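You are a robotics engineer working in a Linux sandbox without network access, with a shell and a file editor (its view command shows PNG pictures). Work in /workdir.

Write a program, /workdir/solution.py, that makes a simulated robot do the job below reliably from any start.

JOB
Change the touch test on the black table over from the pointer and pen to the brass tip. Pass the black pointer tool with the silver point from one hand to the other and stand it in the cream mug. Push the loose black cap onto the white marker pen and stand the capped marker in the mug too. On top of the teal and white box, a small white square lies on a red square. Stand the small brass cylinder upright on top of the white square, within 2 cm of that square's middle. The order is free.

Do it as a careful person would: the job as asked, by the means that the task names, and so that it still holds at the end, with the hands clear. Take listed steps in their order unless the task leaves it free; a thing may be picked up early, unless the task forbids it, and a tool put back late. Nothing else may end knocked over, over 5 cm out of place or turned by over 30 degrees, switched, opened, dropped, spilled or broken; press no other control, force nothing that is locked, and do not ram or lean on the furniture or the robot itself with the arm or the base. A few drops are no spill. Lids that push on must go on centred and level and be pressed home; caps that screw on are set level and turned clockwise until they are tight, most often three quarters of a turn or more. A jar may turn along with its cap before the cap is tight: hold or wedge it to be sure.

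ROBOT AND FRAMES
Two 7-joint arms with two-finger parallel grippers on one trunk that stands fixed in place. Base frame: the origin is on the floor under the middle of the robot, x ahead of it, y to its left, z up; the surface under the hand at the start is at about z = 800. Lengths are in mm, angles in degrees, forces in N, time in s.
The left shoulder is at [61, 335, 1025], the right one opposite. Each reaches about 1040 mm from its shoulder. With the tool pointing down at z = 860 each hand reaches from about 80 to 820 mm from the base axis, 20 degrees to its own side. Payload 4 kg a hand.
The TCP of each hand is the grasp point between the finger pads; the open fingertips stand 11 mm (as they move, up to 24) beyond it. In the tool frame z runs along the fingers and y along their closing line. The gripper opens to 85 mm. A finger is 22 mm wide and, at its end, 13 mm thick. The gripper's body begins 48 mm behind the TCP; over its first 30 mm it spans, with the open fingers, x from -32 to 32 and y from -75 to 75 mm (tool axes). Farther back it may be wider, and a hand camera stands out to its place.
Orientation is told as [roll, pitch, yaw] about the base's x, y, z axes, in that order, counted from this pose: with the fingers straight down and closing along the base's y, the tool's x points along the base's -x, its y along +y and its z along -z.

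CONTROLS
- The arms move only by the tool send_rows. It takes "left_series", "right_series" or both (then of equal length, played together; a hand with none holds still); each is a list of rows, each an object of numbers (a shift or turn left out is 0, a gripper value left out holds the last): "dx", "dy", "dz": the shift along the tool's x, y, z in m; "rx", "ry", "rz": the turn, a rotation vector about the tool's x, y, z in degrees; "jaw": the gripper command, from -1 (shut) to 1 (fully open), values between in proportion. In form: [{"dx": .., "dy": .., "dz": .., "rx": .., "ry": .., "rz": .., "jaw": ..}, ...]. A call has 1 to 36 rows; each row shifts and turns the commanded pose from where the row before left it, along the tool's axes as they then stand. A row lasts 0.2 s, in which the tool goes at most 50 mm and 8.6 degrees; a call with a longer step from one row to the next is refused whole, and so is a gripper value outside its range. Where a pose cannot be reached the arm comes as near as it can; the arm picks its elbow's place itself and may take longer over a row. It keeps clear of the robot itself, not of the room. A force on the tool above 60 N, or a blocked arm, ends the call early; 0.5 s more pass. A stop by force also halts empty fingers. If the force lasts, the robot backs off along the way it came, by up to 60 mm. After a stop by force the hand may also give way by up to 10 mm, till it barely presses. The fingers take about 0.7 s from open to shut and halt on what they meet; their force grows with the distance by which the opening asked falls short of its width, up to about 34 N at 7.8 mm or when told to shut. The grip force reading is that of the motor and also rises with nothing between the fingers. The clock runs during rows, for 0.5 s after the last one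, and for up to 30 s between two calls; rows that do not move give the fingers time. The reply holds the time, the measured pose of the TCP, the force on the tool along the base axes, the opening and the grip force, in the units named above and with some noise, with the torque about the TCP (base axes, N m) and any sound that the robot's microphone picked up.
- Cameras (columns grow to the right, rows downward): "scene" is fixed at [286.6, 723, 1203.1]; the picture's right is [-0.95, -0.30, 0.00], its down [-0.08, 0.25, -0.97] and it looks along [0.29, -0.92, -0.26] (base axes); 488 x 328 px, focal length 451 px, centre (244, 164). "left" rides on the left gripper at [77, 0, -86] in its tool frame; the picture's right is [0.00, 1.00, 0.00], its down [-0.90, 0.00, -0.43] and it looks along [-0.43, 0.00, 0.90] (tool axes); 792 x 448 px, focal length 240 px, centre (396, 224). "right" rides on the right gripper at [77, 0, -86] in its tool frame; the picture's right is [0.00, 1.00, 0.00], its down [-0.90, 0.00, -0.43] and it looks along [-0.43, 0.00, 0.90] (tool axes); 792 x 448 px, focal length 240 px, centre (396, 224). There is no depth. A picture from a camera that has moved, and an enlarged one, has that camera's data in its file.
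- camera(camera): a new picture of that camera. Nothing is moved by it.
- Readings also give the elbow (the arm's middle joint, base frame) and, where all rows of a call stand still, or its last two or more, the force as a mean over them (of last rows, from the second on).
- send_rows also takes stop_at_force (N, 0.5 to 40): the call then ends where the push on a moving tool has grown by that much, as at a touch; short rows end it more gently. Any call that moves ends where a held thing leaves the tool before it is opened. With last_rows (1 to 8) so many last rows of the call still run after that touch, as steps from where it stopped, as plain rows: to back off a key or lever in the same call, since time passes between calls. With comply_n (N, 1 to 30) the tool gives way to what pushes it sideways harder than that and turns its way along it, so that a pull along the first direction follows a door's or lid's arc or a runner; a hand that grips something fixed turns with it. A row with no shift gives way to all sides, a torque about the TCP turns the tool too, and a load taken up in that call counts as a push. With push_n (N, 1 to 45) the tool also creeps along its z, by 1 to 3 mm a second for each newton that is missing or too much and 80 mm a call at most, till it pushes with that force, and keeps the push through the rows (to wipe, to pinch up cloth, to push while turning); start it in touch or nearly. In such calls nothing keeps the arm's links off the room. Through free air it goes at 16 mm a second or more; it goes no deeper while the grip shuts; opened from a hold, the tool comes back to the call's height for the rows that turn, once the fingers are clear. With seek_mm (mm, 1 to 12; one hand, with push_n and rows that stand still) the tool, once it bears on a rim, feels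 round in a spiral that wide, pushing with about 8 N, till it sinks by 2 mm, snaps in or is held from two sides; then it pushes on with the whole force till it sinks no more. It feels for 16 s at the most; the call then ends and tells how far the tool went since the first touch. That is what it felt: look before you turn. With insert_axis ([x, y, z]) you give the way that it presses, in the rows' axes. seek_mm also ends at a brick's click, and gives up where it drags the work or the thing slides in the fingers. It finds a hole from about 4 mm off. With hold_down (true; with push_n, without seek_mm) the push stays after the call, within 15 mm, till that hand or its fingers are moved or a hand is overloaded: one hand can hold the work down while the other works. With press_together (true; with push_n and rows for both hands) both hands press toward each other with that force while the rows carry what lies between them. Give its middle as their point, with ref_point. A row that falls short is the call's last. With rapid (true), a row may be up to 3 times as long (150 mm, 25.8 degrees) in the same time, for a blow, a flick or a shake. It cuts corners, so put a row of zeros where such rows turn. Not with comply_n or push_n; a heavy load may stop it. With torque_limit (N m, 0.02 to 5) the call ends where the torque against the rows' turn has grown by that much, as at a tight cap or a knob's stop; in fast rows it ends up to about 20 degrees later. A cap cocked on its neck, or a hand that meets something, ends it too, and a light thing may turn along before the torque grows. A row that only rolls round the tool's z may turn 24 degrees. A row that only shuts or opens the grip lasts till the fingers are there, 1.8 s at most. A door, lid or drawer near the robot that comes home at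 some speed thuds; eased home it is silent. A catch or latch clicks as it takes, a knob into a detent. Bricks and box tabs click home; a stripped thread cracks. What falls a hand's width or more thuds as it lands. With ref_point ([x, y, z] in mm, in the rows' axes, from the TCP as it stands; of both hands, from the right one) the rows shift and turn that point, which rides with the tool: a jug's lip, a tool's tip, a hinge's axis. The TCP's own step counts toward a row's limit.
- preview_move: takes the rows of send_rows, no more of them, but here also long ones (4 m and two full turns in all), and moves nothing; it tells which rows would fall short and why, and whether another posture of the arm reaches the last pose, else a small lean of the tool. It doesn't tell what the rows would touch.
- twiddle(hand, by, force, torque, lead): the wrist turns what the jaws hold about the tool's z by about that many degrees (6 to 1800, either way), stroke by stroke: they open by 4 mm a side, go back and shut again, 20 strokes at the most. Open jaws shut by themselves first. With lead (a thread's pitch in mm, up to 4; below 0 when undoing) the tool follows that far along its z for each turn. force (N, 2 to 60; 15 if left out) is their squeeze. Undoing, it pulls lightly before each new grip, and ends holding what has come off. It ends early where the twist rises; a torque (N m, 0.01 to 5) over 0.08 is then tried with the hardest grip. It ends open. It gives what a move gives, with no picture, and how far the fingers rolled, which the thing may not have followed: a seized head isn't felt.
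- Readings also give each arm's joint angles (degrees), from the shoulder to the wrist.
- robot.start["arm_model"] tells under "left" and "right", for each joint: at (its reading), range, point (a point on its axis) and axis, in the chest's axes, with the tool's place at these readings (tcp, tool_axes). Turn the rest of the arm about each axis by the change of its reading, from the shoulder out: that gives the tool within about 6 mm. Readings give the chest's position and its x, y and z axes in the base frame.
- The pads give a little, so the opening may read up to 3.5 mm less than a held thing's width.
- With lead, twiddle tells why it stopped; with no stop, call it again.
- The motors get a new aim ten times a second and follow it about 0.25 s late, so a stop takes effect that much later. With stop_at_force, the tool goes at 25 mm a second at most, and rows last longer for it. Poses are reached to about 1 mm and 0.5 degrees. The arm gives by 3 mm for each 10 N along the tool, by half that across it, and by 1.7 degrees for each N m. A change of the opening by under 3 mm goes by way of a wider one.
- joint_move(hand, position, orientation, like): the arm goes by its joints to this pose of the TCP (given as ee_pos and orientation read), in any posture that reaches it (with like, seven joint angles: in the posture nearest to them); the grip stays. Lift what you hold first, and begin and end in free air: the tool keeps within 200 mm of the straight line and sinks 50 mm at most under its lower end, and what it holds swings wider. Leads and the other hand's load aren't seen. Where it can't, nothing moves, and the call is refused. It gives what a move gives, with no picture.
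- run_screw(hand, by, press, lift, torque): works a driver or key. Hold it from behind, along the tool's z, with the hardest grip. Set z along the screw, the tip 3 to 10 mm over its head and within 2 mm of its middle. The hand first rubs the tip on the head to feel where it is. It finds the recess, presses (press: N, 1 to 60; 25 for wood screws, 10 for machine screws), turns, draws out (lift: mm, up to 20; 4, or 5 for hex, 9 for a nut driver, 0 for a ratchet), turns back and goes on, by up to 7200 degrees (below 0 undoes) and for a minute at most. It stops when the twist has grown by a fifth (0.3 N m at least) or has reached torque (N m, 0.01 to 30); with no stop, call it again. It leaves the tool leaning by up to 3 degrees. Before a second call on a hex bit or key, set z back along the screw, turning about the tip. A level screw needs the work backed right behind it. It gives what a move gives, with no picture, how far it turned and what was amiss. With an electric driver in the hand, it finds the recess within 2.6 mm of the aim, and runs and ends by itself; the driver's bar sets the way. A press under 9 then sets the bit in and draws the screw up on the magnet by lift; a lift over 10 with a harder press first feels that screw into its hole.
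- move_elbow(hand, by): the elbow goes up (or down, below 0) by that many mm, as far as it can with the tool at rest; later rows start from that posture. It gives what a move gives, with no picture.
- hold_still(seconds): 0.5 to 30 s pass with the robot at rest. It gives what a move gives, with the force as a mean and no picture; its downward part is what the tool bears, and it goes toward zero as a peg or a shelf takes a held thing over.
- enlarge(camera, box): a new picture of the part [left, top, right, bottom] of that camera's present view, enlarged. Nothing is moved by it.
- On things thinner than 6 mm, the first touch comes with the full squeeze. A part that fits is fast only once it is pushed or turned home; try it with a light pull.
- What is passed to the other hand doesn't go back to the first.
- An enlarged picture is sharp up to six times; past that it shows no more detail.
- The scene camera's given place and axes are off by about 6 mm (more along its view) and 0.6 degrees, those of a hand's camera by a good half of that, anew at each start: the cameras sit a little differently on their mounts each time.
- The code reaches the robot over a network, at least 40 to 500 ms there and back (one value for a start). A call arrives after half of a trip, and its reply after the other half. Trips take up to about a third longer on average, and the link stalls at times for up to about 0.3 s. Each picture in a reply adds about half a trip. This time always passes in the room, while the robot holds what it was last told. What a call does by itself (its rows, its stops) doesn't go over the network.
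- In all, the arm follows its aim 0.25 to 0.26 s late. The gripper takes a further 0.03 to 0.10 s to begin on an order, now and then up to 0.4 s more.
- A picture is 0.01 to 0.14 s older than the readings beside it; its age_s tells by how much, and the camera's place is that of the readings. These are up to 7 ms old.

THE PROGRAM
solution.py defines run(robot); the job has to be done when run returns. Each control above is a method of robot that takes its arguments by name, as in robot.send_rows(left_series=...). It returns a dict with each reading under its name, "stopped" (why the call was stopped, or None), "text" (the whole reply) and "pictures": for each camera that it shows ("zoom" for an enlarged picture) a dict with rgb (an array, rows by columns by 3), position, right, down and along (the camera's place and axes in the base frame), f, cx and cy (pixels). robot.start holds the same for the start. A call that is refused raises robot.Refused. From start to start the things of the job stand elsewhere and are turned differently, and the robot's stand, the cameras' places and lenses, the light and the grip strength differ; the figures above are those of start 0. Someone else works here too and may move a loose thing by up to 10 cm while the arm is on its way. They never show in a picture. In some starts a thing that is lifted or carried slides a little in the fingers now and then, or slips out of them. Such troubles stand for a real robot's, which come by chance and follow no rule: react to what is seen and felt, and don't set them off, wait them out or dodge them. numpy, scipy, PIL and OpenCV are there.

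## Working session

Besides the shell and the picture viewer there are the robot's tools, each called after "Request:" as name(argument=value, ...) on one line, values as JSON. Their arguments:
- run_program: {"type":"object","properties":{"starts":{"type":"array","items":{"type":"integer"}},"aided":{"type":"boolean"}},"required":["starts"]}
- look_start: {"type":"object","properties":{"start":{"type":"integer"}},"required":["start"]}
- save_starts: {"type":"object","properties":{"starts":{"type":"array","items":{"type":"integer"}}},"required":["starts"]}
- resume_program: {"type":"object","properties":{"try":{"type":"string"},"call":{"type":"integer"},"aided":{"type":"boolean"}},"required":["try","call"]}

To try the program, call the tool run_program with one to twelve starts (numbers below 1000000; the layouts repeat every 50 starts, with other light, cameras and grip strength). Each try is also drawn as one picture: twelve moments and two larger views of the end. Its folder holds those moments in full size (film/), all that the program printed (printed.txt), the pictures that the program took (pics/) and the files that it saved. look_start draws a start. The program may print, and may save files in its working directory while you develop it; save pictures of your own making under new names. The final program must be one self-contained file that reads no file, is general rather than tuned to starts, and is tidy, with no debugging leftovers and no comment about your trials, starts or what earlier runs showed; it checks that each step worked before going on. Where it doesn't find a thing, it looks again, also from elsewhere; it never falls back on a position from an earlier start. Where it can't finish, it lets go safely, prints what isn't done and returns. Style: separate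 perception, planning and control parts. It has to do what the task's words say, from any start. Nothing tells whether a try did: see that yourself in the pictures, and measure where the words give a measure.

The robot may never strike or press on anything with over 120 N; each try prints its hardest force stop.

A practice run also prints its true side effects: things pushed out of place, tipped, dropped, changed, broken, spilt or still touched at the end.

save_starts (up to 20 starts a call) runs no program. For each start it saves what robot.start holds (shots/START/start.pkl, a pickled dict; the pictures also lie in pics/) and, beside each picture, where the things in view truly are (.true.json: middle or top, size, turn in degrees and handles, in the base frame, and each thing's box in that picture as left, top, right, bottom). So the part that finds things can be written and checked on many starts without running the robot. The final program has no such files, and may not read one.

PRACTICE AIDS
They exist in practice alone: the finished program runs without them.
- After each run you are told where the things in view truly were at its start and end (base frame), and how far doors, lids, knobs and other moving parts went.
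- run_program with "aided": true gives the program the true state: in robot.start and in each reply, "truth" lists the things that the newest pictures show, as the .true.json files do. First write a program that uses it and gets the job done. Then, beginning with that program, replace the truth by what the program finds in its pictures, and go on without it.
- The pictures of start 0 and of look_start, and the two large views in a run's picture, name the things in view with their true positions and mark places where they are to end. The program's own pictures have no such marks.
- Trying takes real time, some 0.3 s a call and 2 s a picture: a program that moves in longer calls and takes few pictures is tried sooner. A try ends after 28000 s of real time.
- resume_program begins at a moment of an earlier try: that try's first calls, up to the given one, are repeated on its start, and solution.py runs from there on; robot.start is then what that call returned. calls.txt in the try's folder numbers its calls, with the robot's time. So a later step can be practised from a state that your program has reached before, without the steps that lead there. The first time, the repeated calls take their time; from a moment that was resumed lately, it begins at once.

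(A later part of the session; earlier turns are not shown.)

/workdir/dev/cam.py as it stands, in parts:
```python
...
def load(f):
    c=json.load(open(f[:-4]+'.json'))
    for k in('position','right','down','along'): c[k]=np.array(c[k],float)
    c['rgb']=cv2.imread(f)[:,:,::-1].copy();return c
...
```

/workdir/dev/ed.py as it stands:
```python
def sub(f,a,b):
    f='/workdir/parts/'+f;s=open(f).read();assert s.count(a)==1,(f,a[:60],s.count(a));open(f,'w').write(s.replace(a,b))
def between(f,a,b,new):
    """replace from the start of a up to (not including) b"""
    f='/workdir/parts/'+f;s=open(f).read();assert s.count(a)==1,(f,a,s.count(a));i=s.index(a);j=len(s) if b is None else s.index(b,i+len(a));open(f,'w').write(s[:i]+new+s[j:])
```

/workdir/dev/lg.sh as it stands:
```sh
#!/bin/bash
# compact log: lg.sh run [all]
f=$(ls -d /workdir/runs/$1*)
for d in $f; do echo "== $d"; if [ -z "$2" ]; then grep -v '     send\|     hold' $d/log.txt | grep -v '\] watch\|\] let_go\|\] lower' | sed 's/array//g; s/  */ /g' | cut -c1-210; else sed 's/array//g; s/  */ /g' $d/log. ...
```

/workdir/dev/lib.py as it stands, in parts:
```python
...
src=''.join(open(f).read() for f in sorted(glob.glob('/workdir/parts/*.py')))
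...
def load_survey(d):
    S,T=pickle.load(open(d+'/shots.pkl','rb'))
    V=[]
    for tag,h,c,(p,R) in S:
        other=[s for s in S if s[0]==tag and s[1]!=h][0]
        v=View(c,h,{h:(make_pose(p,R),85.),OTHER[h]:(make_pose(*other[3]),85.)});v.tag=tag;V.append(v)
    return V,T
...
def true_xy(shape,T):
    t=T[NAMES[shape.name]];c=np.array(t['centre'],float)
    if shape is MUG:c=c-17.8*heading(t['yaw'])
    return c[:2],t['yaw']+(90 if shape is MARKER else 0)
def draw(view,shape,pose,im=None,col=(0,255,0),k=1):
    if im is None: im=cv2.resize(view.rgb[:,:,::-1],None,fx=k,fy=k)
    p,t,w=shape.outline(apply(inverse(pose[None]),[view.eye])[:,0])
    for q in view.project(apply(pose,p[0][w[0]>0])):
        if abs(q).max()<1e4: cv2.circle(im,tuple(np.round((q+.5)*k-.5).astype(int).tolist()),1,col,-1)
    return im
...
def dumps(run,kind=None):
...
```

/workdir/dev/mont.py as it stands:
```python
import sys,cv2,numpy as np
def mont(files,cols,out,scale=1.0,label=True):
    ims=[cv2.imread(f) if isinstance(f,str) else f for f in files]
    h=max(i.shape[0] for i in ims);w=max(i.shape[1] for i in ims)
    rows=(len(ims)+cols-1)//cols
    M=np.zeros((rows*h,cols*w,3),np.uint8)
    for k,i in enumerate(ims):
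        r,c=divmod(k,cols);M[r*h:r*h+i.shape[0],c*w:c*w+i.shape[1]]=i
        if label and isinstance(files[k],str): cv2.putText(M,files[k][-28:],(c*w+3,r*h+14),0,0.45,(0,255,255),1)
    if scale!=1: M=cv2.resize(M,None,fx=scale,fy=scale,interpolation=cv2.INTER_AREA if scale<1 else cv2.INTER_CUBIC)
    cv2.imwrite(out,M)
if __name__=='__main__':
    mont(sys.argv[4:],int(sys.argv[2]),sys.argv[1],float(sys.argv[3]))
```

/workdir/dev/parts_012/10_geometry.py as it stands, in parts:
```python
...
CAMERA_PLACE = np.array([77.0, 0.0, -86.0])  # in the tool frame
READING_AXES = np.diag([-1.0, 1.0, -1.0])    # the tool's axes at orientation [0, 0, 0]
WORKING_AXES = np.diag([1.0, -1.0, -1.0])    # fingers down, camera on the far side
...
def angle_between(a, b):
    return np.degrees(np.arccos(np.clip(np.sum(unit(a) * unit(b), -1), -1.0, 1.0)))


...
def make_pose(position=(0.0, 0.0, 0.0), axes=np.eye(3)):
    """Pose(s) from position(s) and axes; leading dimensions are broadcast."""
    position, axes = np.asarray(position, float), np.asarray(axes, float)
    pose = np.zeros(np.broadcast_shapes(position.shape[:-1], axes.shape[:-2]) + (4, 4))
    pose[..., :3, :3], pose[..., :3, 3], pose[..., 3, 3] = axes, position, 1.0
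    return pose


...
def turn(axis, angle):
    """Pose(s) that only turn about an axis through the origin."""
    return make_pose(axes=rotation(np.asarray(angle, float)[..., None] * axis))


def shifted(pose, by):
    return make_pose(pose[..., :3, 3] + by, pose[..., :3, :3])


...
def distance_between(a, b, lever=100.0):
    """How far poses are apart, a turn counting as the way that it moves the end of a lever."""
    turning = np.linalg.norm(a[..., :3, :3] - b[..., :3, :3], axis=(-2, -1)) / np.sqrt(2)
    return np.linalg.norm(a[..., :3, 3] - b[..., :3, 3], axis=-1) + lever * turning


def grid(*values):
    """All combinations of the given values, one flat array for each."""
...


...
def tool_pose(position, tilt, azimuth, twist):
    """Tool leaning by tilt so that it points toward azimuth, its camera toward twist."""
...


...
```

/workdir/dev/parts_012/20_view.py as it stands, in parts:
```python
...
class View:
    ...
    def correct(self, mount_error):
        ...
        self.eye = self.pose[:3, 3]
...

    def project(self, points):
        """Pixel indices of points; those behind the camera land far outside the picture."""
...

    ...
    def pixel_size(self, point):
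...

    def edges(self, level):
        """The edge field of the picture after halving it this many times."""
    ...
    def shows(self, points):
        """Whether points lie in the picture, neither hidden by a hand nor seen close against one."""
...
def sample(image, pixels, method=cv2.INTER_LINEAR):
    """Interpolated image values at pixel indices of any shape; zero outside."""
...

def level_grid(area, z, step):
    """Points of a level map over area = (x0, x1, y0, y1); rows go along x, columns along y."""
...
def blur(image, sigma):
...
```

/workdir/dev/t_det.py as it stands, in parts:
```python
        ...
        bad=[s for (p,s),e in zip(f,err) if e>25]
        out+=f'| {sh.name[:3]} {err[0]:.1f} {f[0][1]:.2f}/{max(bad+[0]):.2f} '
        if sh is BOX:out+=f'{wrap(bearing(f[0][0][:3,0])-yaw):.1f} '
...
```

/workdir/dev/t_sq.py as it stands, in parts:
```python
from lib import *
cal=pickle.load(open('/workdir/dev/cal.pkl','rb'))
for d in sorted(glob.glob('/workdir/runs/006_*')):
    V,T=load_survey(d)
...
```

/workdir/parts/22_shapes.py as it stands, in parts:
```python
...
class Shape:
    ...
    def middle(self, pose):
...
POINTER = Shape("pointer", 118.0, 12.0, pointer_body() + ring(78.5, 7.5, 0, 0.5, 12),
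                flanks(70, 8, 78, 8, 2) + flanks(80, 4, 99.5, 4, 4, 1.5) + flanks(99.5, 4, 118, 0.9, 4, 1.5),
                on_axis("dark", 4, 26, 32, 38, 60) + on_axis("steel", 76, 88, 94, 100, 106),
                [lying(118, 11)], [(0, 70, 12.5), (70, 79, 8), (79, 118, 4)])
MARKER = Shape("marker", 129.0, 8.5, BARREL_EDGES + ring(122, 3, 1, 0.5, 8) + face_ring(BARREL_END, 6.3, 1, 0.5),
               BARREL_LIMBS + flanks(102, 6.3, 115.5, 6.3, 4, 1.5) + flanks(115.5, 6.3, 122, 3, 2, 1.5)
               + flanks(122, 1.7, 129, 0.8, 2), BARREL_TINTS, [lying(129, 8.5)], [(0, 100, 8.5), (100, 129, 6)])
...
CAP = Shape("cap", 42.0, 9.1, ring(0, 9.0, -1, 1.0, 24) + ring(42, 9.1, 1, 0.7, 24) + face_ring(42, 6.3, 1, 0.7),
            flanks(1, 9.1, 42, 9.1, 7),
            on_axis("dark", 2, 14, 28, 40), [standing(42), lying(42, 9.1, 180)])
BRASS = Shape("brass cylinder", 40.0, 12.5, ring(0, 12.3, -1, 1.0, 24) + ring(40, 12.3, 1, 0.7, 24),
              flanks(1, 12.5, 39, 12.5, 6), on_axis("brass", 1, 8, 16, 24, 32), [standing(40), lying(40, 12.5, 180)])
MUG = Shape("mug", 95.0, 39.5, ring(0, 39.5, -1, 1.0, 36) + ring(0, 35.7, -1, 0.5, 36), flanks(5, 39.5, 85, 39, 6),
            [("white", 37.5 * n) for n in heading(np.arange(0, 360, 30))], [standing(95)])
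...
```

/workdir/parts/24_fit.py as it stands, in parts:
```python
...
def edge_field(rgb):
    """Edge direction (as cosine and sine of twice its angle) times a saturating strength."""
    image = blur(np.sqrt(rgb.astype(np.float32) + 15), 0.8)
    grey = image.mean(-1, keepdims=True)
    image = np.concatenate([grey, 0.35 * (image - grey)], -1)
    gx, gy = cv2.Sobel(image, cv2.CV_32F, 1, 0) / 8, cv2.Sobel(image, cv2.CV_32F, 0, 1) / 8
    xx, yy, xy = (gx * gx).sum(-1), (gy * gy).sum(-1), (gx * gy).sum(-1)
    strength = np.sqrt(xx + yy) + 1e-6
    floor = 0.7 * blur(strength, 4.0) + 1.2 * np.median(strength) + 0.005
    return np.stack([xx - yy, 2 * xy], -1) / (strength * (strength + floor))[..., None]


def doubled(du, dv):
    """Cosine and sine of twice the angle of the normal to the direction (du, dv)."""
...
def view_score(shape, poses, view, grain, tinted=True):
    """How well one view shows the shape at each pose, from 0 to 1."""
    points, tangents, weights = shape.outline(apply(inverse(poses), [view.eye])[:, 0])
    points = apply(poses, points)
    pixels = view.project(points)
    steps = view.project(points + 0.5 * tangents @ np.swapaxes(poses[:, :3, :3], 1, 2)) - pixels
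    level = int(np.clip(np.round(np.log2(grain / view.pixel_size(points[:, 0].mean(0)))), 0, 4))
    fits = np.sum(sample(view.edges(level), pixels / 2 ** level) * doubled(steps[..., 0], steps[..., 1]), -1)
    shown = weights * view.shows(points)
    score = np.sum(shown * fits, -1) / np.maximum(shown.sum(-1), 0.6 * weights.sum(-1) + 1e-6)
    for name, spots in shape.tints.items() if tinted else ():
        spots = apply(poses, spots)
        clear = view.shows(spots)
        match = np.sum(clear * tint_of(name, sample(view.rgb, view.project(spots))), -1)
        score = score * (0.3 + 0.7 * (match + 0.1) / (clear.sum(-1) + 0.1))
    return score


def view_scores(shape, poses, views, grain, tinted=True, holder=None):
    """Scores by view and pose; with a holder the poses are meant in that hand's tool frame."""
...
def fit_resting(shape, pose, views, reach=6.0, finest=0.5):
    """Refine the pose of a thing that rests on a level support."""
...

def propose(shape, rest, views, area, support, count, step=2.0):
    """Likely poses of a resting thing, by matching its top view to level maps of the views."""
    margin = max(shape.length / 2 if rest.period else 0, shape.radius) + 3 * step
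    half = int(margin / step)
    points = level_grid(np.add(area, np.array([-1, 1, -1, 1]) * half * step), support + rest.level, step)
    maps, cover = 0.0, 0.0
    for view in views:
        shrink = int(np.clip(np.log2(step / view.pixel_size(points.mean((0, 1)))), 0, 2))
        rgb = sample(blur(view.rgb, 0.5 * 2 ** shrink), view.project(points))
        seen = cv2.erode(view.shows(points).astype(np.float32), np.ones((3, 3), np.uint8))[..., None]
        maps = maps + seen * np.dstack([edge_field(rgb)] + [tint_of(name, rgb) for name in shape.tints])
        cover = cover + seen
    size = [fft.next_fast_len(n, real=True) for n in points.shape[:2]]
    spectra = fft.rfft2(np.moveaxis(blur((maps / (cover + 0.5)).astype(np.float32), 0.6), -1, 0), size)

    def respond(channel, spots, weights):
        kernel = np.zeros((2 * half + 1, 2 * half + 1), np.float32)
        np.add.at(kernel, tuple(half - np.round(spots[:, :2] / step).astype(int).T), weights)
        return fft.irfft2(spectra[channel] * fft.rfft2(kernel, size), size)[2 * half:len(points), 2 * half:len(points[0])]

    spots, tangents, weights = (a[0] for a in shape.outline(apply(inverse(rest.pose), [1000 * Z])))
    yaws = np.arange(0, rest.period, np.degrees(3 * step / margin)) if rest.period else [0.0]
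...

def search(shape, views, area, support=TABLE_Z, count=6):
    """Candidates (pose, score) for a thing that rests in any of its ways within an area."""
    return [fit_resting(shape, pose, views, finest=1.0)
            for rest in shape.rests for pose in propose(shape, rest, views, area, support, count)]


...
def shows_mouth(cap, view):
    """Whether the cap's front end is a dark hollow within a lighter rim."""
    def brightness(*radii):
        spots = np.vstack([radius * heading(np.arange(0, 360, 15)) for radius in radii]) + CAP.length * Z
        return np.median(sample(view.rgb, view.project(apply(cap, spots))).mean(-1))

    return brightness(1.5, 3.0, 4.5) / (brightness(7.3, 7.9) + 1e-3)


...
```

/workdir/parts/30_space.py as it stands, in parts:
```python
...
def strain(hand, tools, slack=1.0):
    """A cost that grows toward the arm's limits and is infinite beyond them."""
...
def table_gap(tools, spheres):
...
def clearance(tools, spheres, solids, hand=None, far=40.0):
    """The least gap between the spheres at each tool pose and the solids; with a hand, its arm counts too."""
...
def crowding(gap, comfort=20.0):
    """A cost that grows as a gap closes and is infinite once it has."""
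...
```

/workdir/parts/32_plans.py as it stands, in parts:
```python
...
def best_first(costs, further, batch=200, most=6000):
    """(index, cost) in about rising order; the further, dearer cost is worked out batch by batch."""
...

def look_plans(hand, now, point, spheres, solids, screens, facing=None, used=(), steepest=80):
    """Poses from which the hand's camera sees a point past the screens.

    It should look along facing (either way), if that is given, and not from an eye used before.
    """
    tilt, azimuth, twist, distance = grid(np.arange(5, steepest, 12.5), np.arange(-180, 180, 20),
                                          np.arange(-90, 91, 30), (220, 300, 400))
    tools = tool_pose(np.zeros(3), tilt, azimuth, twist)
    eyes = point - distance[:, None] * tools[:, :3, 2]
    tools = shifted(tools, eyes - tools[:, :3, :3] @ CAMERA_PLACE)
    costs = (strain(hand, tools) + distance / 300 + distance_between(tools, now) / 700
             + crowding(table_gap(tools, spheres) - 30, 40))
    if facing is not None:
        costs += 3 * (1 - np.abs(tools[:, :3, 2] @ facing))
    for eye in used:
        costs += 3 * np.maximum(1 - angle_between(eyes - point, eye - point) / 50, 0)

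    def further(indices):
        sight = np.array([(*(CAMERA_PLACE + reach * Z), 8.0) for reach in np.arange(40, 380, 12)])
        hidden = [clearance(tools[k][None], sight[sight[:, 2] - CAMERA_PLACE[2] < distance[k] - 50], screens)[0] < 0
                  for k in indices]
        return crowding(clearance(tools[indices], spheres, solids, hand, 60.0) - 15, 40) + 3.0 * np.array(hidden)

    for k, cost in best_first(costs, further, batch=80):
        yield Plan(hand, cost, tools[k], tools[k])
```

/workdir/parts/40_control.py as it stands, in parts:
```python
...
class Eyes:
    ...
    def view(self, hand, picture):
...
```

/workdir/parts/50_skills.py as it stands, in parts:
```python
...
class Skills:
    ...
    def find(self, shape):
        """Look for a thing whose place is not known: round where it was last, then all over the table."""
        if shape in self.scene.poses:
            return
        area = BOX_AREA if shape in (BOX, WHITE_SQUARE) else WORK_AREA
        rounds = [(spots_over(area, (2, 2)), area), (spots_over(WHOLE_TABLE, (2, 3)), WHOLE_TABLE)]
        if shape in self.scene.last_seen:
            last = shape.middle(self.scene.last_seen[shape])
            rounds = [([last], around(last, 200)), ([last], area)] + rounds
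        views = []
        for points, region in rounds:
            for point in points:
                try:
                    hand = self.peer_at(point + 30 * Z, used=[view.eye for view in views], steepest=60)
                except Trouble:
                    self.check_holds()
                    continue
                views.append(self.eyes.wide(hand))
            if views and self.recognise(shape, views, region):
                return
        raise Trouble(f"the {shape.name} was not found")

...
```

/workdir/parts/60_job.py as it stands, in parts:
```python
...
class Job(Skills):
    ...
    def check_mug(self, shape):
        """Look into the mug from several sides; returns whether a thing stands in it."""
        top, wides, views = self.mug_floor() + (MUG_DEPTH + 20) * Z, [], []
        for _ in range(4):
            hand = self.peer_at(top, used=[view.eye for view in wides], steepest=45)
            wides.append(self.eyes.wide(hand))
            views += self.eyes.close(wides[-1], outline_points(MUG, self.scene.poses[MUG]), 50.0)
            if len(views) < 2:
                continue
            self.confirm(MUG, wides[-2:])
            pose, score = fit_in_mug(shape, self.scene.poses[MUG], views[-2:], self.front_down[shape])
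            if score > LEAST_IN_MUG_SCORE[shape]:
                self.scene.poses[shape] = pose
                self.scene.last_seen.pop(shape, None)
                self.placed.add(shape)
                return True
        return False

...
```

```bash
cd /workdir/dev && ./lg.sh 013 | grep -v '\] *plan' | cut -c1-170; cat > t_x.py <<'E'
from lib import *
ims=[]
for run in ['013_start3','013_start7']:
    for d in dumps(run,'cap'):
        v=d['views'][-1];im=draw(v,CAP,d['fit']);c=v.project(CAP.middle(d['fit'])).astype(int)
        im=cv2.copyMakeBorder(im,160,160,160,160,0)[c[1]:c[1]+320,c[0]:c[0]+320].copy()
        cv2.putText(im,f'{shows_mouth(d["fit"],v):.2f}',(5,20),0,.6,(0,255,255),2);ims.append(im)
ims+=[ims[0]*0]*(12-len(ims))
cv2.imwrite('m1.png',np.vstack([np.hstack(ims[k:k+6]) for k in (0,6)]))
E
python3 t_x.py
```

```text
== /workdir/runs/013_start3
[9 10s c6] recognise box True 0.67 (([654.2, 268. , 880. ]), 0, 1) ([653.0, 267.0, 840.0], -1.0, 0)
[9 10s c6] recognise white square True 0.52 (([639.8, 242.2, 897. ]), 0, 1) ([640.0, 240.0, 894.0], 0.0, 0)
[9 10s c7] recognise mug True 0.65 (([ 642. , -204.2, 847.5]), 0, -1) ([643.0, -187.0, 847.0], 88.0, 0)
[9 10s c10] recognise marker True 0.43 (([572.2, -85.3, 808.5]), 89, 0) ([572.0, -86.0, 808.0], -2.0, 90)
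[9 10s c12] recognise pointer True 0.41 (([869., -34., 811.]), 28, 0) ([868.0, -35.0, 811.0], 28.0, 0)
[9 10s c13] recognise brass cylinder True 0.68 (([505. , -73.2, 820. ]), 0, -1) ([505.0, -74.0, 820.0], 128.0, 0)
[9 10s c15] recognise cap True 0.51 (([ 449.8, -128.8, 821. ]), 0, -1) ([449.0, -130.0, 821.0], 0.0, 0)
[9 10s c15] pick cap
[15 32s c16] recognise cap True 0.52 (([ 450.2, -130. , 821. ]), 0, -1) ([449.0, -130.0, 821.0], 0.0, 0)
[19 38s c16] recognise cap True 0.42 (([ 475.6, -112.3, 809.1]), -154, 0) ([449.0, -130.0, 822.0], -1.0, 0)
[21 42s c16] TROUBLE in pick the fingers did not close properly on the cap
[21 42s c16] T the fingers did not close properly on the cap
[21 42s c16] pick cap
[25 48s c17] recognise cap True 0.41 (([ 451.1, -128.8, 821. ]), 0, -1) ([449.0, -130.0, 821.0], -2.0, 0)
[29 55s c18] recognise cap True 0.53 (([ 450.4, -129. , 821. ]), 0, -1) ([449.0, -130.0, 821.0], -2.0, 0)
[33 62s c19] recognise cap True 0.35 (([ 452.2, -130.5, 821.9]), -90, -1) ([450.0, -129.0, 821.0], -3.0, 0)
[41 72s c20] recognise cap False None None ([463.0, -101.0, 808.0], 84.0, 90)
[44 80s c21] recognise cap False None None ([463.0, -101.0, 808.0], 84.0, 90)
[62 106s c25] recognise cap True 0.42 (([ 463.2, -101. , 809.1]), -5, 0) ([463.0, -101.0, 808.0], 84.0, 90)
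[68 116s c26] recognise cap True 0.43 (([ 463.5, -100. , 809.1]), -6, 0) ([463.0, -101.0, 808.0], 84.0, 90)
[68 116s c26] MOUTH 1.0078264019022722 47.72772374597383
[72 122s c27] recognise cap True 0.45 (([462.8, -99.5, 809.1]), -6, 0) ([463.0, -101.0, 808.0], 84.0, 90)
[72 122s c27] MOUTH 0.25656881965185585 61.48958876598535
[72 122s c27] pick cap
[76 127s c28] recognise cap True 0.28 (([462.8, -99.5, 809.1]), -6, 0) ([463.0, -101.0, 808.0], 84.0, 90)
[80 134s c29] recognise cap True 0.33 (([463.2, -98.2, 809.6]), -7, 0) ([463.0, -99.0, 809.0], 83.0, 90)
[88 145s c30] recognise cap False None None ([518.0, -127.0, 808.0], 73.0, 90)
[91 150s c31] recognise cap False None None ([518.0, -127.0, 808.0], 73.0, 90)
[109 172s c35] recognise cap True 0.45 (([ 519. , -126. , 809.1]), -17, 0) ([518.0, -127.0, 808.0], 73.0, 90)
[115 181s c36] recognise cap True 0.44 (([ 518.5, -126.5, 809.1]), -17, 0) ([518.0, -127.0, 808.0], 73.0, 90)
[115 181s c36] MOUTH 0.34557298942693704 41.767149852962895
[119 190s c37] recognise cap True 0.44 (([ 518.5, -125.7, 809.1]), -17, 0) ([518.0, -127.0, 808.0], 73.0, 90)
[119 190s c37] MOUTH 1.0805379941802602 61.43910107949713
[121 195s c38] END []
== /workdir/runs/013_start7
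[9 9s c6] recognise box True 0.66 (([654.5, 216.2, 880. ]), 0, 1) ([653.0, 217.0, 840.0], -1.0, 0)
[9 9s c6] recognise white square True 0.5 (([641., 190., 897.]), 0, 1) ([640.0, 190.0, 894.0], 0.0, 0)
[9 9s c7] recognise mug True 0.64 (([ 643. , -173.5, 847.5]), 0, -1) ([661.0, -174.0, 847.0], -1.0, 0)
[9 9s c10] recognise marker True 0.47 (([ 572.2, -135.8, 808.5]), 89, 0) ([572.0, -136.0, 808.0], -2.0, 90)
[9 9s c13] recognise pointer True 0.48 (([742. , -47.8, 811. ]), 9, 0) ([741.0, -47.0, 811.0], 8.0, 0)
[9 9s c14] recognise brass cylinder True 0.65 (([449.8, 126.8, 820. ]), 0, -1) ([449.0, 126.0, 820.0], -136.0, 0)
[9 9s c15] recognise cap True 0.56 (([ 450.2, -178.8, 821. ]), 0, -1) ([449.0, -180.0, 821.0], 0.0, 0)
[9 9s c15] pick cap
[15 30s c16] recognise cap True 0.42 (([ 451. , -179.5, 821. ]), 0, -1) ([449.0, -180.0, 821.0], 0.0, 0)
[21 38s c17] recognise cap True 0.47 (([ 453.3, -178.9, 820.4]), -107, -1) ([451.0, -179.0, 821.0], 0.0, 0)
[31 52s c18] recognise cap False None None ([473.0, -262.0, 808.0], 14.0, 90)
[34 56s c19] recognise cap False None None ([473.0, -262.0, 808.0], 14.0, 90)
[52 80s c23] recognise cap False None None ([473.0, -262.0, 808.0], 14.0, 90)
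[78 124s c31] recognise cap False None None ([473.0, -262.0, 808.0], 14.0, 90)
[78 124s c31] TROUBLE in find the cap was not found
[78 124s c31] T the cap was not found
[78 124s c31] pick cap
[83 133s c32] recognise cap False None None ([473.0, -262.0, 808.0], 14.0, 90)
[86 137s c33] recognise cap False None None ([473.0, -262.0, 808.0], 14.0, 90)
[104 161s c37] recognise cap False None None ([473.0, -262.0, 808.0], 14.0, 90)
[130 205s c46] recognise cap False None None ([473.0, -262.0, 808.0], 14.0, 90)
[130 205s c46] TROUBLE in find the cap was not found
[130 205s c46] T the cap was not found
[130 205s c46] pick cap
[135 215s c47] recognise cap False None None ([473.0, -262.0, 808.0], 14.0, 90)
[138 219s c48] recognise cap False None None ([473.0, -262.0, 808.0], 14.0, 90)
[156 243s c53] recognise cap False None None ([473.0, -262.0, 808.0], 14.0, 90)
[182 288s c60] recognise cap False None None ([473.0, -262.0, 808.0], 14.0, 90)
[182 288s c60] TROUBLE in find the cap was not found
[182 288s c60] T the cap was not found
[184 294s c61] END []
```

View /workdir/dev/m1.png

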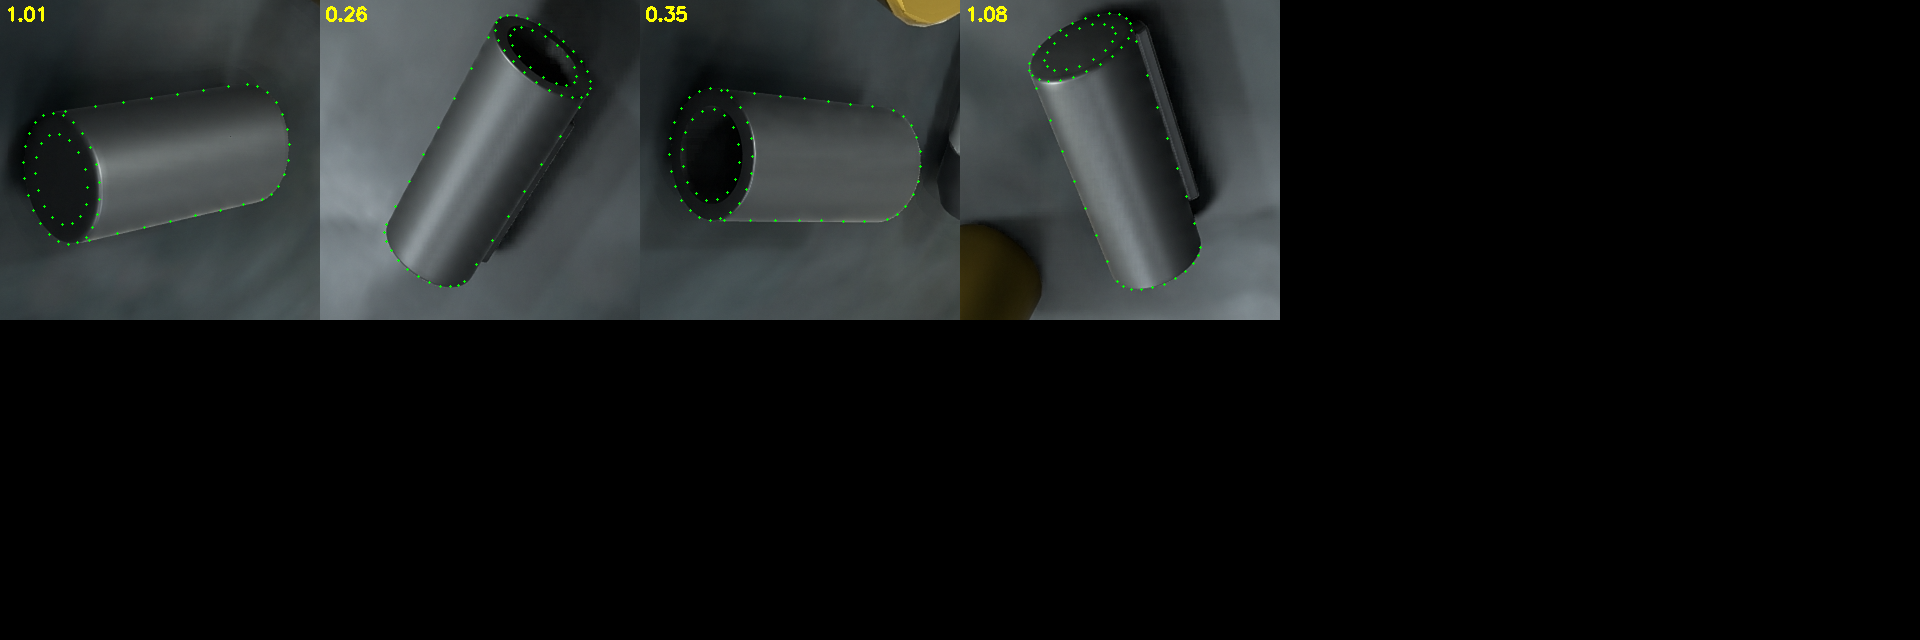

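```bash
cd /workdir/dev && cat > t_x.py <<'E'
from lib import *
ims=[]
for run,ns in [('013_start3',(41,44,88)),('013_start7',(31,34,52))]:
    for d in dumps(run,'rec'):
        if d['n'] not in ns: continue
        t=d['truth'];V=d['views']
        p=make_pose((*t['centre'][:2],800))@turn(Z,t['yaw']+90)@CAP.rests[1].pose
        p,s=fit_resting(CAP,p,V,2,.5)
        f=sorted(search(CAP,V,d['area']),key=lambda c:-c[1])
        print(run,d['n'],len(V),'true %.2f'%s,view_scores(CAP,p[None],V,.5).ravel(),[round(v.pixel_size(p[:3,3]),1) for v in V],[(round(s,2),round(float(np.linalg.norm(CAP.middle(q)-CAP.middle(p))))) for q,s in f[:4]])
        for v in V[-2:] if len(V)>2 else V[-1:]:
            k=4;im=cv2.resize(v.rgb[:,:,::-1],None,fx=k,fy=k);c=(v.project(CAP.middle(p))*k).astype(int)
            if c.min()<0:continue
            im=cv2.copyMakeBorder(im,160,160,160,160,0)[c[1]:c[1]+320,c[0]:c[0]+320].copy()
            if im.shape[:2]==(320,320):ims.append(im)
ims+=[ims[0]*0]*(8-len(ims))
cv2.imwrite('m1.png',np.vstack([np.hstack(ims[k:k+4]) for k in (0,4)]))
E
python3 t_x.py; grep -n '' ../runs/013_start3/calls.txt | sed -n '15,21p' | cut -c1-150; ls ../runs/013_start3/pics | head -30
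```

```text
013_start3 41 1 true 0.46 [0.46] [np.float64(1.0)] [(0.3, 4), (0.29, 121), (0.21, 83), (0.18, 39)]
013_start3 44 2 true 0.40 [0.39 0.42] [np.float64(1.0), np.float64(0.8)] [(0.23, 406), (0.22, 278), (0.21, 218), (0.21, 82)]
013_start3 88 1 true 0.40 [0.4] [np.float64(0.8)] [(0.23, 238), (0.23, 214), (0.21, 201), (0.19, 155)]
013_start7 31 1 true 0.51 [0.51] [np.float64(0.7)] [(0.31, 289), (0.26, 96), (0.2, 67), (0.19, 194)]
013_start7 34 2 true 0.47 [0.51 0.43] [np.float64(0.7), np.float64(1.2)] [(0.22, 28), (0.21, 139), (0.18, 133), (0.18, 115)]
013_start7 52 6 true 0.53 [0.51 0.41 0.56 0.   0.   0.  ] [np.float64(0.7), np.float64(1.2), np.float64(0.8), np.float64(1.3), np.float64(1.2), np.float64(1.0)] [(0.21, 139), (0.2, 420), (0.18, 134), (0.18, 229)]
15:15 32.3 s enlarge
16:16 34.1 s send_rows
17:17 37.0 s send_rows
18:18 38.5 s send_rows
19:19 38.7 s camera
20:20 40.5 s send_rows
21:21 42.2 s send_rows
000_left.json
000_left.png
000_right.json
000_right.png
000_scene.json
000_scene.png
002_left.json
002_left.png
003_right.json
003_right.png
006_left.json
006_left.png
007_right.json
007_right.png
009_left.json
009_left.png
010_right.json
010_right.png
017_right.json
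017_right.png
018_zoom.json
018_zoom.png
023_right.json
023_right.png
030_right.json
030_right.png
031_zoom.json
031_zoom.png
035_right.json
035_right.png
```

View /workdir/dev/m1.png

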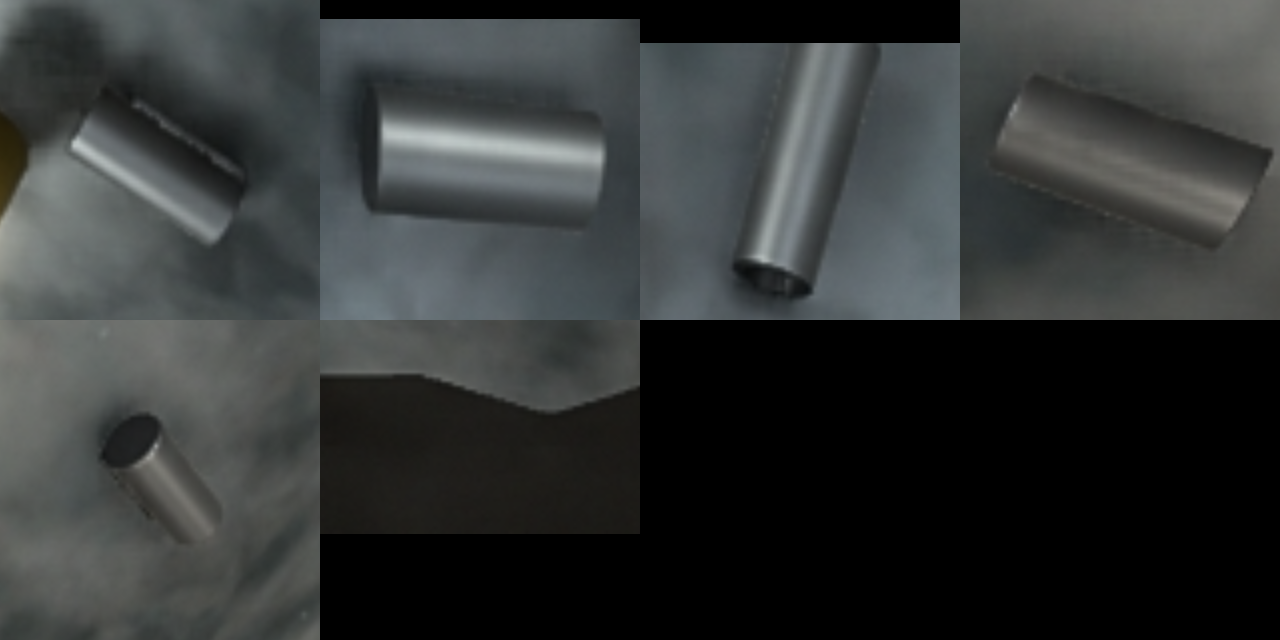

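```bash
cd /workdir/dev && cat > t_x.py <<'E'
from lib import *
for run,ns in [('013_start3',(41,44,88,91)),('013_start7',(31,34,52,78))]:
    for d in dumps(run,'rec'):
        if d['n'] not in ns: continue
        t=d['truth'];V=d['views']
        p=make_pose((*t['centre'][:2],800))@turn(Z,t['yaw']+90)@CAP.rests[1].pose
        out=f"{run} {d['n']}"
        for step in (2.0,1.5,1.0):
            t0=time.time();P=propose(CAP,CAP.rests[1],V,d['area'],800,100,step)
            e=np.array([np.linalg.norm(CAP.middle(q)-CAP.middle(p)) for q in P])
            k=np.flatnonzero(e<12)
            out+=f' | {step} {time.time()-t0:.1f}s '+str([(int(i),round(e[i]),round(float(angle_between(P[i][:3,2],p[:3,2])))) for i in k[:2]])
        print(out)
E
python3 t_x.py
```

```text
013_start3 41 | 2.0 0.1s [(1, 12, 8), (21, 2, 4)] | 1.5 0.2s [(1, 3, 174)] | 1.0 0.5s [(2, 2, 2)]
013_start3 44 | 2.0 0.2s [] | 1.5 0.5s [(55, 2, 2)] | 1.0 1.9s [(52, 1, 2)]
013_start3 88 | 2.0 0.1s [(6, 7, 163)] | 1.5 0.1s [(23, 9, 163)] | 1.0 0.3s [(23, 9, 163)]
013_start3 91 | 2.0 0.2s [] | 1.5 0.5s [] | 1.0 1.9s [(96, 6, 2)]
013_start7 31 | 2.0 0.1s [(21, 8, 23)] | 1.5 0.1s [(9, 4, 3), (66, 9, 17)] | 1.0 0.3s [(4, 3, 4), (24, 9, 18)]
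013_start7 34 | 2.0 0.2s [] | 1.5 0.5s [] | 1.0 1.9s []
013_start7 52 | 2.0 0.5s [] | 1.5 1.0s [] | 1.0 2.5s []
013_start7 78 | 2.0 1.3s [] | 1.5 2.6s [(49, 9, 43)] | 1.0 7.7s [(88, 7, 47)]
```

```bash
cd /workdir/dev && cat > t_x.py <<'E'
from lib import *
ims=[]
for run,ns in [('013_start3',(44,91)),('013_start7',(34,))]:
    for d in dumps(run,'rec'):
        if d['n'] not in ns: continue
        t=d['truth'];V=d['views']
        p=make_pose((*t['centre'][:2],800))@turn(Z,t['yaw']+90)@CAP.rests[1].pose
        pts=level_grid(d['area'],809,2.)
        row=[]
        for v in V:
            rgb=sample(blur(v.rgb,1),v.project(pts));e=np.linalg.norm(edge_field(rgb),axis=-1)*v.shows(pts)
            row+=[rgb[:,:,::-1],np.dstack([(e*255).clip(0,255).astype(np.uint8)]*3)]
        im=np.ascontiguousarray(row[0])
        for q in propose(CAP,CAP.rests[1],V,d['area'],800,30):
            c=(CAP.middle(q)-pts[0,0])/2;cv2.circle(im,(int(c[1]),int(c[0])),3,(0,0,255),1)
        c=(CAP.middle(p)-pts[0,0])/2;cv2.circle(im,(int(c[1]),int(c[0])),18,(0,255,0),1);row[0]=im
        ims.append(np.hstack(row))
cv2.imwrite('m1.png',np.vstack(ims))
E
python3 t_x.py
```

```text
(no output)
```

View /workdir/dev/m1.png

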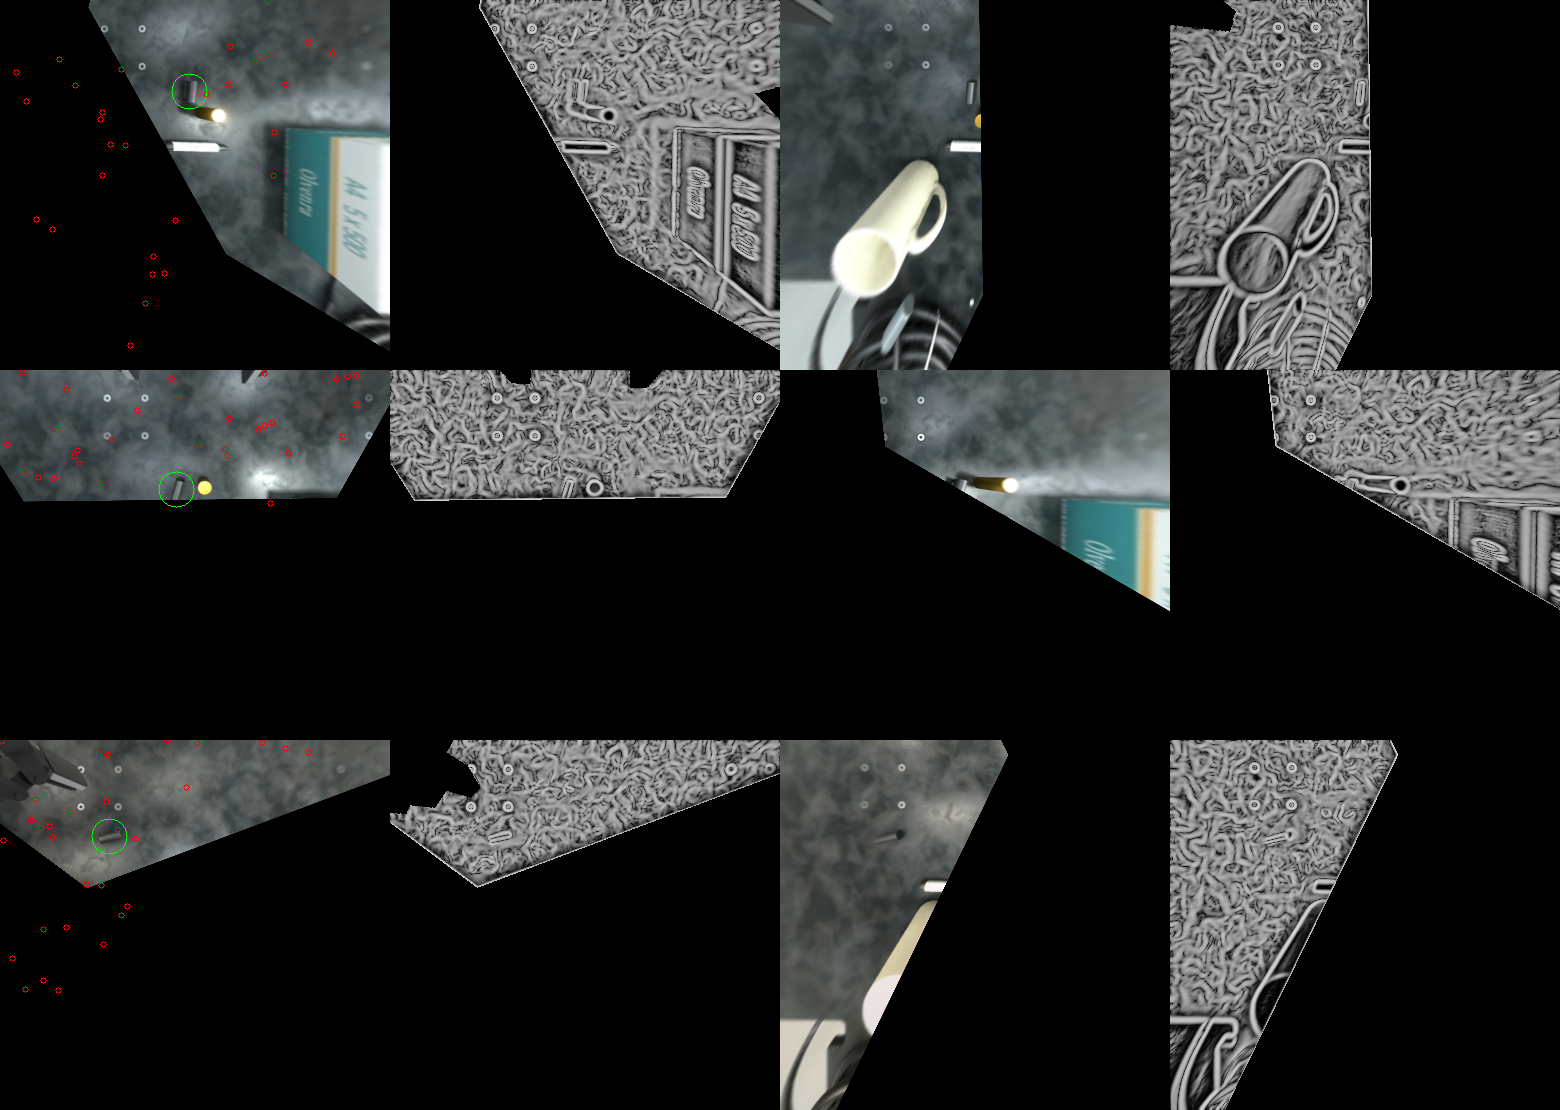

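```bash
cd /workdir/dev && cat > e1.py <<'E'
from ed import *
sub('24_fit.py','''    floor = 0.7 * blur(strength, 4.0) + 1.2 * np.median(strength) + 0.005
''','''    usual = np.median(strength[rgb.any(-1)]) if rgb.any() else 0.0
    floor = 0.7 * blur(strength, 4.0) + 1.2 * usual + 0.005
''')
sub('10_geometry.py','''READING_AXES =''','''SIGHT = np.array([-0.24, 0.0, 0.97])         # a line of sight that passes well clear of the fingers
READING_AXES =''')
between('32_plans.py','def look_plans(','    for k, cost in best_first(costs, further, batch=80)','''def look_plans(hand, now, point, spheres, solids, screens, facing=None, used=(), slant=75):
    """Poses from which the hand's camera sees a point past the screens.

    It should look along facing (either way), if that is given, not from an eye used before,
    and not much more than slant from straight down.
    """
    tilt, azimuth, twist, distance = grid(np.arange(5, 80, 12.5), np.arange(-180, 180, 20),
                                          np.arange(-90, 91, 30), (220, 300, 400))
    tools = tool_pose(np.zeros(3), tilt, azimuth, twist)
    sights = tools[:, :3, :3] @ SIGHT
    eyes = point - distance[:, None] * sights
    tools = shifted(tools, eyes - tools[:, :3, :3] @ CAMERA_PLACE)
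    costs = (strain(hand, tools) + distance / 300 + distance_between(tools, now) / 700
             + crowding(table_gap(tools, spheres) - 30, 40) + (np.maximum(angle_between(-Z, sights) - slant, 0) / 12) ** 2)
    if facing is not None:
        costs += 3 * (1 - np.abs(sights @ facing))
    for eye in used:
        costs += 3 * np.maximum(1 - angle_between(-sights, eye - point) / 50, 0)

    def further(indices):
        reaches = np.arange(40, 380, 12)
        beads = np.array([(*(CAMERA_PLACE + reach * SIGHT), 8.0) for reach in reaches])
        hidden = [clearance(tools[k][None], beads[reaches < distance[k] - 50], screens)[0] < 0 for k in indices]
        return crowding(clearance(tools[indices], spheres, solids, hand, 60.0) - 15, 40) + 3.0 * np.array(hidden)

''')
sub('50_skills.py','used=[view.eye for view in views], steepest=60)','used=[view.eye for view in views], slant=25)')
sub('60_job.py','steepest=45','slant=38')
sub('60_job.py','steepest=60','slant=45')
sub('24_fit.py','''    return brightness(1.5, 3.0, 4.5) / (brightness(7.3, 7.9) + 1e-3)''','''    return brightness(1.5, 3.0, 4.5) < 0.7 * brightness(7.3, 7.9)''')
E
python3 e1.py; cat > t_x.py <<'E'
from lib import *
for run,ns in [('013_start3',(41,44,88,91)),('013_start7',(31,34,52,78))]:
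    for d in dumps(run,'rec'):
        if d['n'] not in ns: continue
        t=d['truth'];V=d['views']
        p=make_pose((*t['centre'][:2],800))@turn(Z,t['yaw']+90)@CAP.rests[1].pose
        out=f"{run} {d['n']}"
        for step in (2.0,1.5):
            t0=time.time();P=propose(CAP,CAP.rests[1],V,d['area'],800,100,step)
            e=np.array([np.linalg.norm(CAP.middle(q)-CAP.middle(p)) for q in P])
            k=np.flatnonzero(e<12)
            out+=f' | {step} {time.time()-t0:.1f}s '+str([(int(i),round(e[i]),round(float(angle_between(P[i][:3,2],p[:3,2])))) for i in k[:2]])
        print(out)
E
python3 t_x.py
```

```text
013_start3 41 | 2.0 0.1s [(1, 12, 8), (11, 2, 4)] | 1.5 0.1s [(1, 3, 174)]
013_start3 44 | 2.0 0.3s [(56, 1, 8)] | 1.5 0.5s [(14, 2, 2)]
013_start3 88 | 2.0 0.1s [(3, 7, 163)] | 1.5 0.1s [(14, 9, 163), (87, 11, 11)]
013_start3 91 | 2.0 0.2s [(98, 4, 10)] | 1.5 0.4s [(38, 7, 1)]
013_start7 31 | 2.0 0.1s [(11, 8, 23), (87, 8, 23)] | 1.5 0.1s [(2, 4, 3), (49, 9, 17)]
013_start7 34 | 2.0 0.2s [] | 1.5 0.4s [(69, 10, 33)]
013_start7 52 | 2.0 0.4s [] | 1.5 0.7s []
013_start7 78 | 2.0 1.2s [(68, 11, 40)] | 1.5 2.5s [(40, 9, 43)]
```

```bash
cd /workdir/dev && cat > t_x.py <<'E'
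from lib import *
import lib,inspect
base=src[src.index('def propose('):src.index('def search(')]
def variant(p,sig,fine,steep):
    s=base.replace('''        shrink = int(np.clip(np.log2(step / view.pixel_size(points.mean((0, 1)))), 0, 2))
        rgb = sample(blur(view.rgb, 0.5 * 2 ** shrink), view.project(points))
''',f'''        pixels = view.project(points)
        rgb = sample(view.rgb, pixels)
        field = view.edges(0)
        field = field * np.linalg.norm(field, axis=-1, keepdims=True) ** {p}
        field = sample(blur(field, {sig} / view.pixel_size(np.array([(area[0]+area[1])/2,(area[2]+area[3])/2,800.])).clip(.6,2) ), pixels)
        half_angle = np.arctan2(field[..., 1], field[..., 0]) / 2
        normal = np.stack([np.cos(half_angle), np.sin(half_angle)], -1)
        gy, gx = [np.sum(np.gradient(pixels, axis=k) * normal, -1) for k in (0, 1)]
        field = -doubled(gx, gy) * np.linalg.norm(field, axis=-1, keepdims=True)
''').replace('edge_field(rgb)','field').replace("        maps = maps +",f"        seen = seen * ((view.eye[2]-points[...,2:])/np.linalg.norm(points-view.eye,axis=-1,keepdims=True))**{steep}\n        maps = maps +").replace('cover + 0.5','cover + 0.2')
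    g=dict(lib.__dict__);g['np']=np;exec(s.replace("view.pixel_size(np.array","np.array(view.pixel_size(np.array").replace("800.])).clip","800.]))).clip"),g);return g['propose']
D=[d for run in('013_start3','013_start7') for d in dumps(run,'rec') if d['n'] in (41,44,88,91,31,34,52,78)]
for cfg in [(0,1,1,0),(2,1,1,0),(2,2,1,0),(4,2,1,0),(2,2,1,4),(4,2,1,4),(4,3,1,4)]:
    f=variant(*cfg);out=str(cfg)
    for d in D:
        t=d['truth'];V=d['views']
        p=make_pose((*t['centre'][:2],800))@turn(Z,t['yaw']+90)@CAP.rests[1].pose
        P=f(CAP,CAP.rests[1],V,d['area'],800,100,2.)
        e=np.array([np.linalg.norm(CAP.middle(q)-CAP.middle(p)) for q in P])
        k=np.flatnonzero(e<12)
        out+=' | '+str([(int(i),round(e[i]),round(90-abs(90-float(angle_between(P[i][:3,2],p[:3,2]))))) for i in k[:1]])
    print(out)
E
python3 t_x.py
```

```text
(0, 1, 1, 0) | [(1, 12, 8)] | [] | [(39, 5, 15)] | [(43, 2, 10)] | [(41, 5, 2)] | [] | [] | []
(2, 1, 1, 0) | [(0, 1, 4)] | [] | [(9, 5, 15)] | [(19, 7, 3)] | [(2, 5, 2)] | [] | [] | []
(2, 2, 1, 0) | [(0, 1, 4)] | [(60, 1, 8)] | [(4, 5, 15)] | [(7, 5, 3)] | [(3, 5, 2)] | [] | [] | []
(4, 2, 1, 0) | [(4, 1, 4)] | [(83, 1, 8)] | [(9, 3, 10)] | [(11, 2, 10)] | [(1, 5, 2)] | [] | [] | []
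(2, 2, 1, 4) | [(0, 1, 4)] | [(1, 1, 8)] | [(3, 5, 15)] | [(2, 5, 15)] | [(0, 5, 2)] | [(2, 3, 2)] | [] | []
(4, 2, 1, 4) | [(0, 1, 4)] | [(3, 1, 8)] | [(7, 3, 10)] | [(2, 2, 10)] | [(0, 5, 2)] | [(2, 3, 2)] | [] | []
(4, 3, 1, 4) | [(2, 1, 4)] | [(2, 1, 8)] | [(6, 1, 10)] | [(1, 1, 3)] | [(0, 3, 2)] | [(2, 3, 2)] | [] | []
```

```bash
cd /workdir/dev && cat > t_prop.py <<'E'
from lib import *
import lib
base=src[src.index('def propose('):src.index('def search(')]
OLD='''        shrink = int(np.clip(np.log2(step / view.pixel_size(points.mean((0, 1)))), 0, 2))
        rgb = sample(blur(view.rgb, 0.5 * 2 ** shrink), view.project(points))
'''
def variant(kind,p,sig,steep):
    if kind=='pic': new=f'''        pixels = view.project(points)
        rgb = sample(view.rgb, pixels)
        field = view.edges(0)
        field = field * np.linalg.norm(field, axis=-1, keepdims=True) ** {p}
        field = sample(blur(field, {sig}), pixels)
        half_angle = np.arctan2(field[..., 1], field[..., 0]) / 2
        normal = np.stack([np.cos(half_angle), np.sin(half_angle)], -1)
        gy, gx = [np.sum(np.gradient(pixels, axis=k) * normal, -1) for k in (0, 1)]
        field = -doubled(gx, gy) * np.linalg.norm(field, axis=-1, keepdims=True)
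'''
    elif kind=='map': new=OLD+f'''        field=edge_field(rgb)
        field = blur(field * np.linalg.norm(field, axis=-1, keepdims=True) ** {p},{sig})
'''
    elif kind=='fine': new=f'''        pixels = cv2.resize(view.project(points), None, fx=2, fy=2)
        rgb = sample(view.rgb, pixels)
        field=edge_field(rgb)
        field = blur(field * np.linalg.norm(field, axis=-1, keepdims=True) ** {p},{sig})
        field = cv2.resize(field,None,fx=.5,fy=.5,interpolation=cv2.INTER_AREA); rgb=rgb[::2,::2]
'''
    s=base.replace(OLD,new).replace('[edge_field(rgb)]','[field]').replace("        maps = maps +",f"        seen = seen * ((view.eye[2]-points[...,2:])/np.linalg.norm(points-view.eye,axis=-1,keepdims=True)).clip(0,1)**{steep}\n        maps = maps +").replace('cover + 0.5','cover + 0.2')
    g=dict(lib.__dict__);exec(s,g);return g['propose']
D=[d for run in('013_start3','013_start7') for d in dumps(run,'rec') if d['n'] in (41,44,88,91,31,34)]
cal=pickle.load(open('/workdir/dev/cal.pkl','rb'));S=[]
for d in sorted(glob.glob('/workdir/runs/006_*')):
    V,T=load_survey(d)
    for v in V:v.correct(cal[d][v.hand])
    S.append(([v for v in V if v.tag[-1]!='z'],T))
def rank(P,sh,xy):
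    k=np.flatnonzero(np.array([np.linalg.norm(sh.middle(q)[:2]-xy) for q in P])<7);return int(k[0]) if len(k) else 99
for cfg in eval(sys.argv[1]):
    f=variant(*cfg);t0=time.time()
    out=str(cfg)+' lying cap '+str([rank(f(CAP,CAP.rests[1],d['views'][-1:],d['area'],800,40),CAP,d['truth']['centre'][:2]) for d in D])
    for sh in (CAP,POINTER,MARKER,BRASS,MUG):
        out+=f' {sh.name[:3]} '+str(sorted(r for r in [rank(f(sh,sh.rests[0],V,(280,1020,-480,300),800,20),sh,true_xy(sh,T)[0]) for V,T in S] if r))
    print(out,round(time.time()-t0),flush=True)
E
timeout 570 python3 t_prop.py "[('map',0,.1,0),('map',2,.6,4),('pic',2,1.5,4)]" > o1.txt & timeout 570 python3 t_prop.py "[('fine',2,1.5,4),('map',0,.1,4)]" > o2.txt; wait; cat o1.txt o2.txt
```

```text
('map', 0, 0.1, 0) lying cap [11, 99, 99, 99, 99, 99] cap [] poi [] mar [] bra [] mug [] 57
('map', 2, 0.6, 4) lying cap [99, 5, 18, 99, 13, 99] cap [1] poi [4, 7, 99, 99] mar [] bra [] mug [] 60
('pic', 2, 1.5, 4) lying cap [0, 1, 4, 99, 0, 99] cap [] poi [3, 11, 99, 99] mar [] bra [] mug [] 67
('fine', 2, 1.5, 4) lying cap [0, 1, 99, 99, 0, 99] cap [] poi [6, 99, 99] mar [] bra [] mug [] 120
('map', 0, 0.1, 4) lying cap [13, 99, 99, 99, 99, 99] cap [] poi [99, 99, 99] mar [] bra [] mug [] 62
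```

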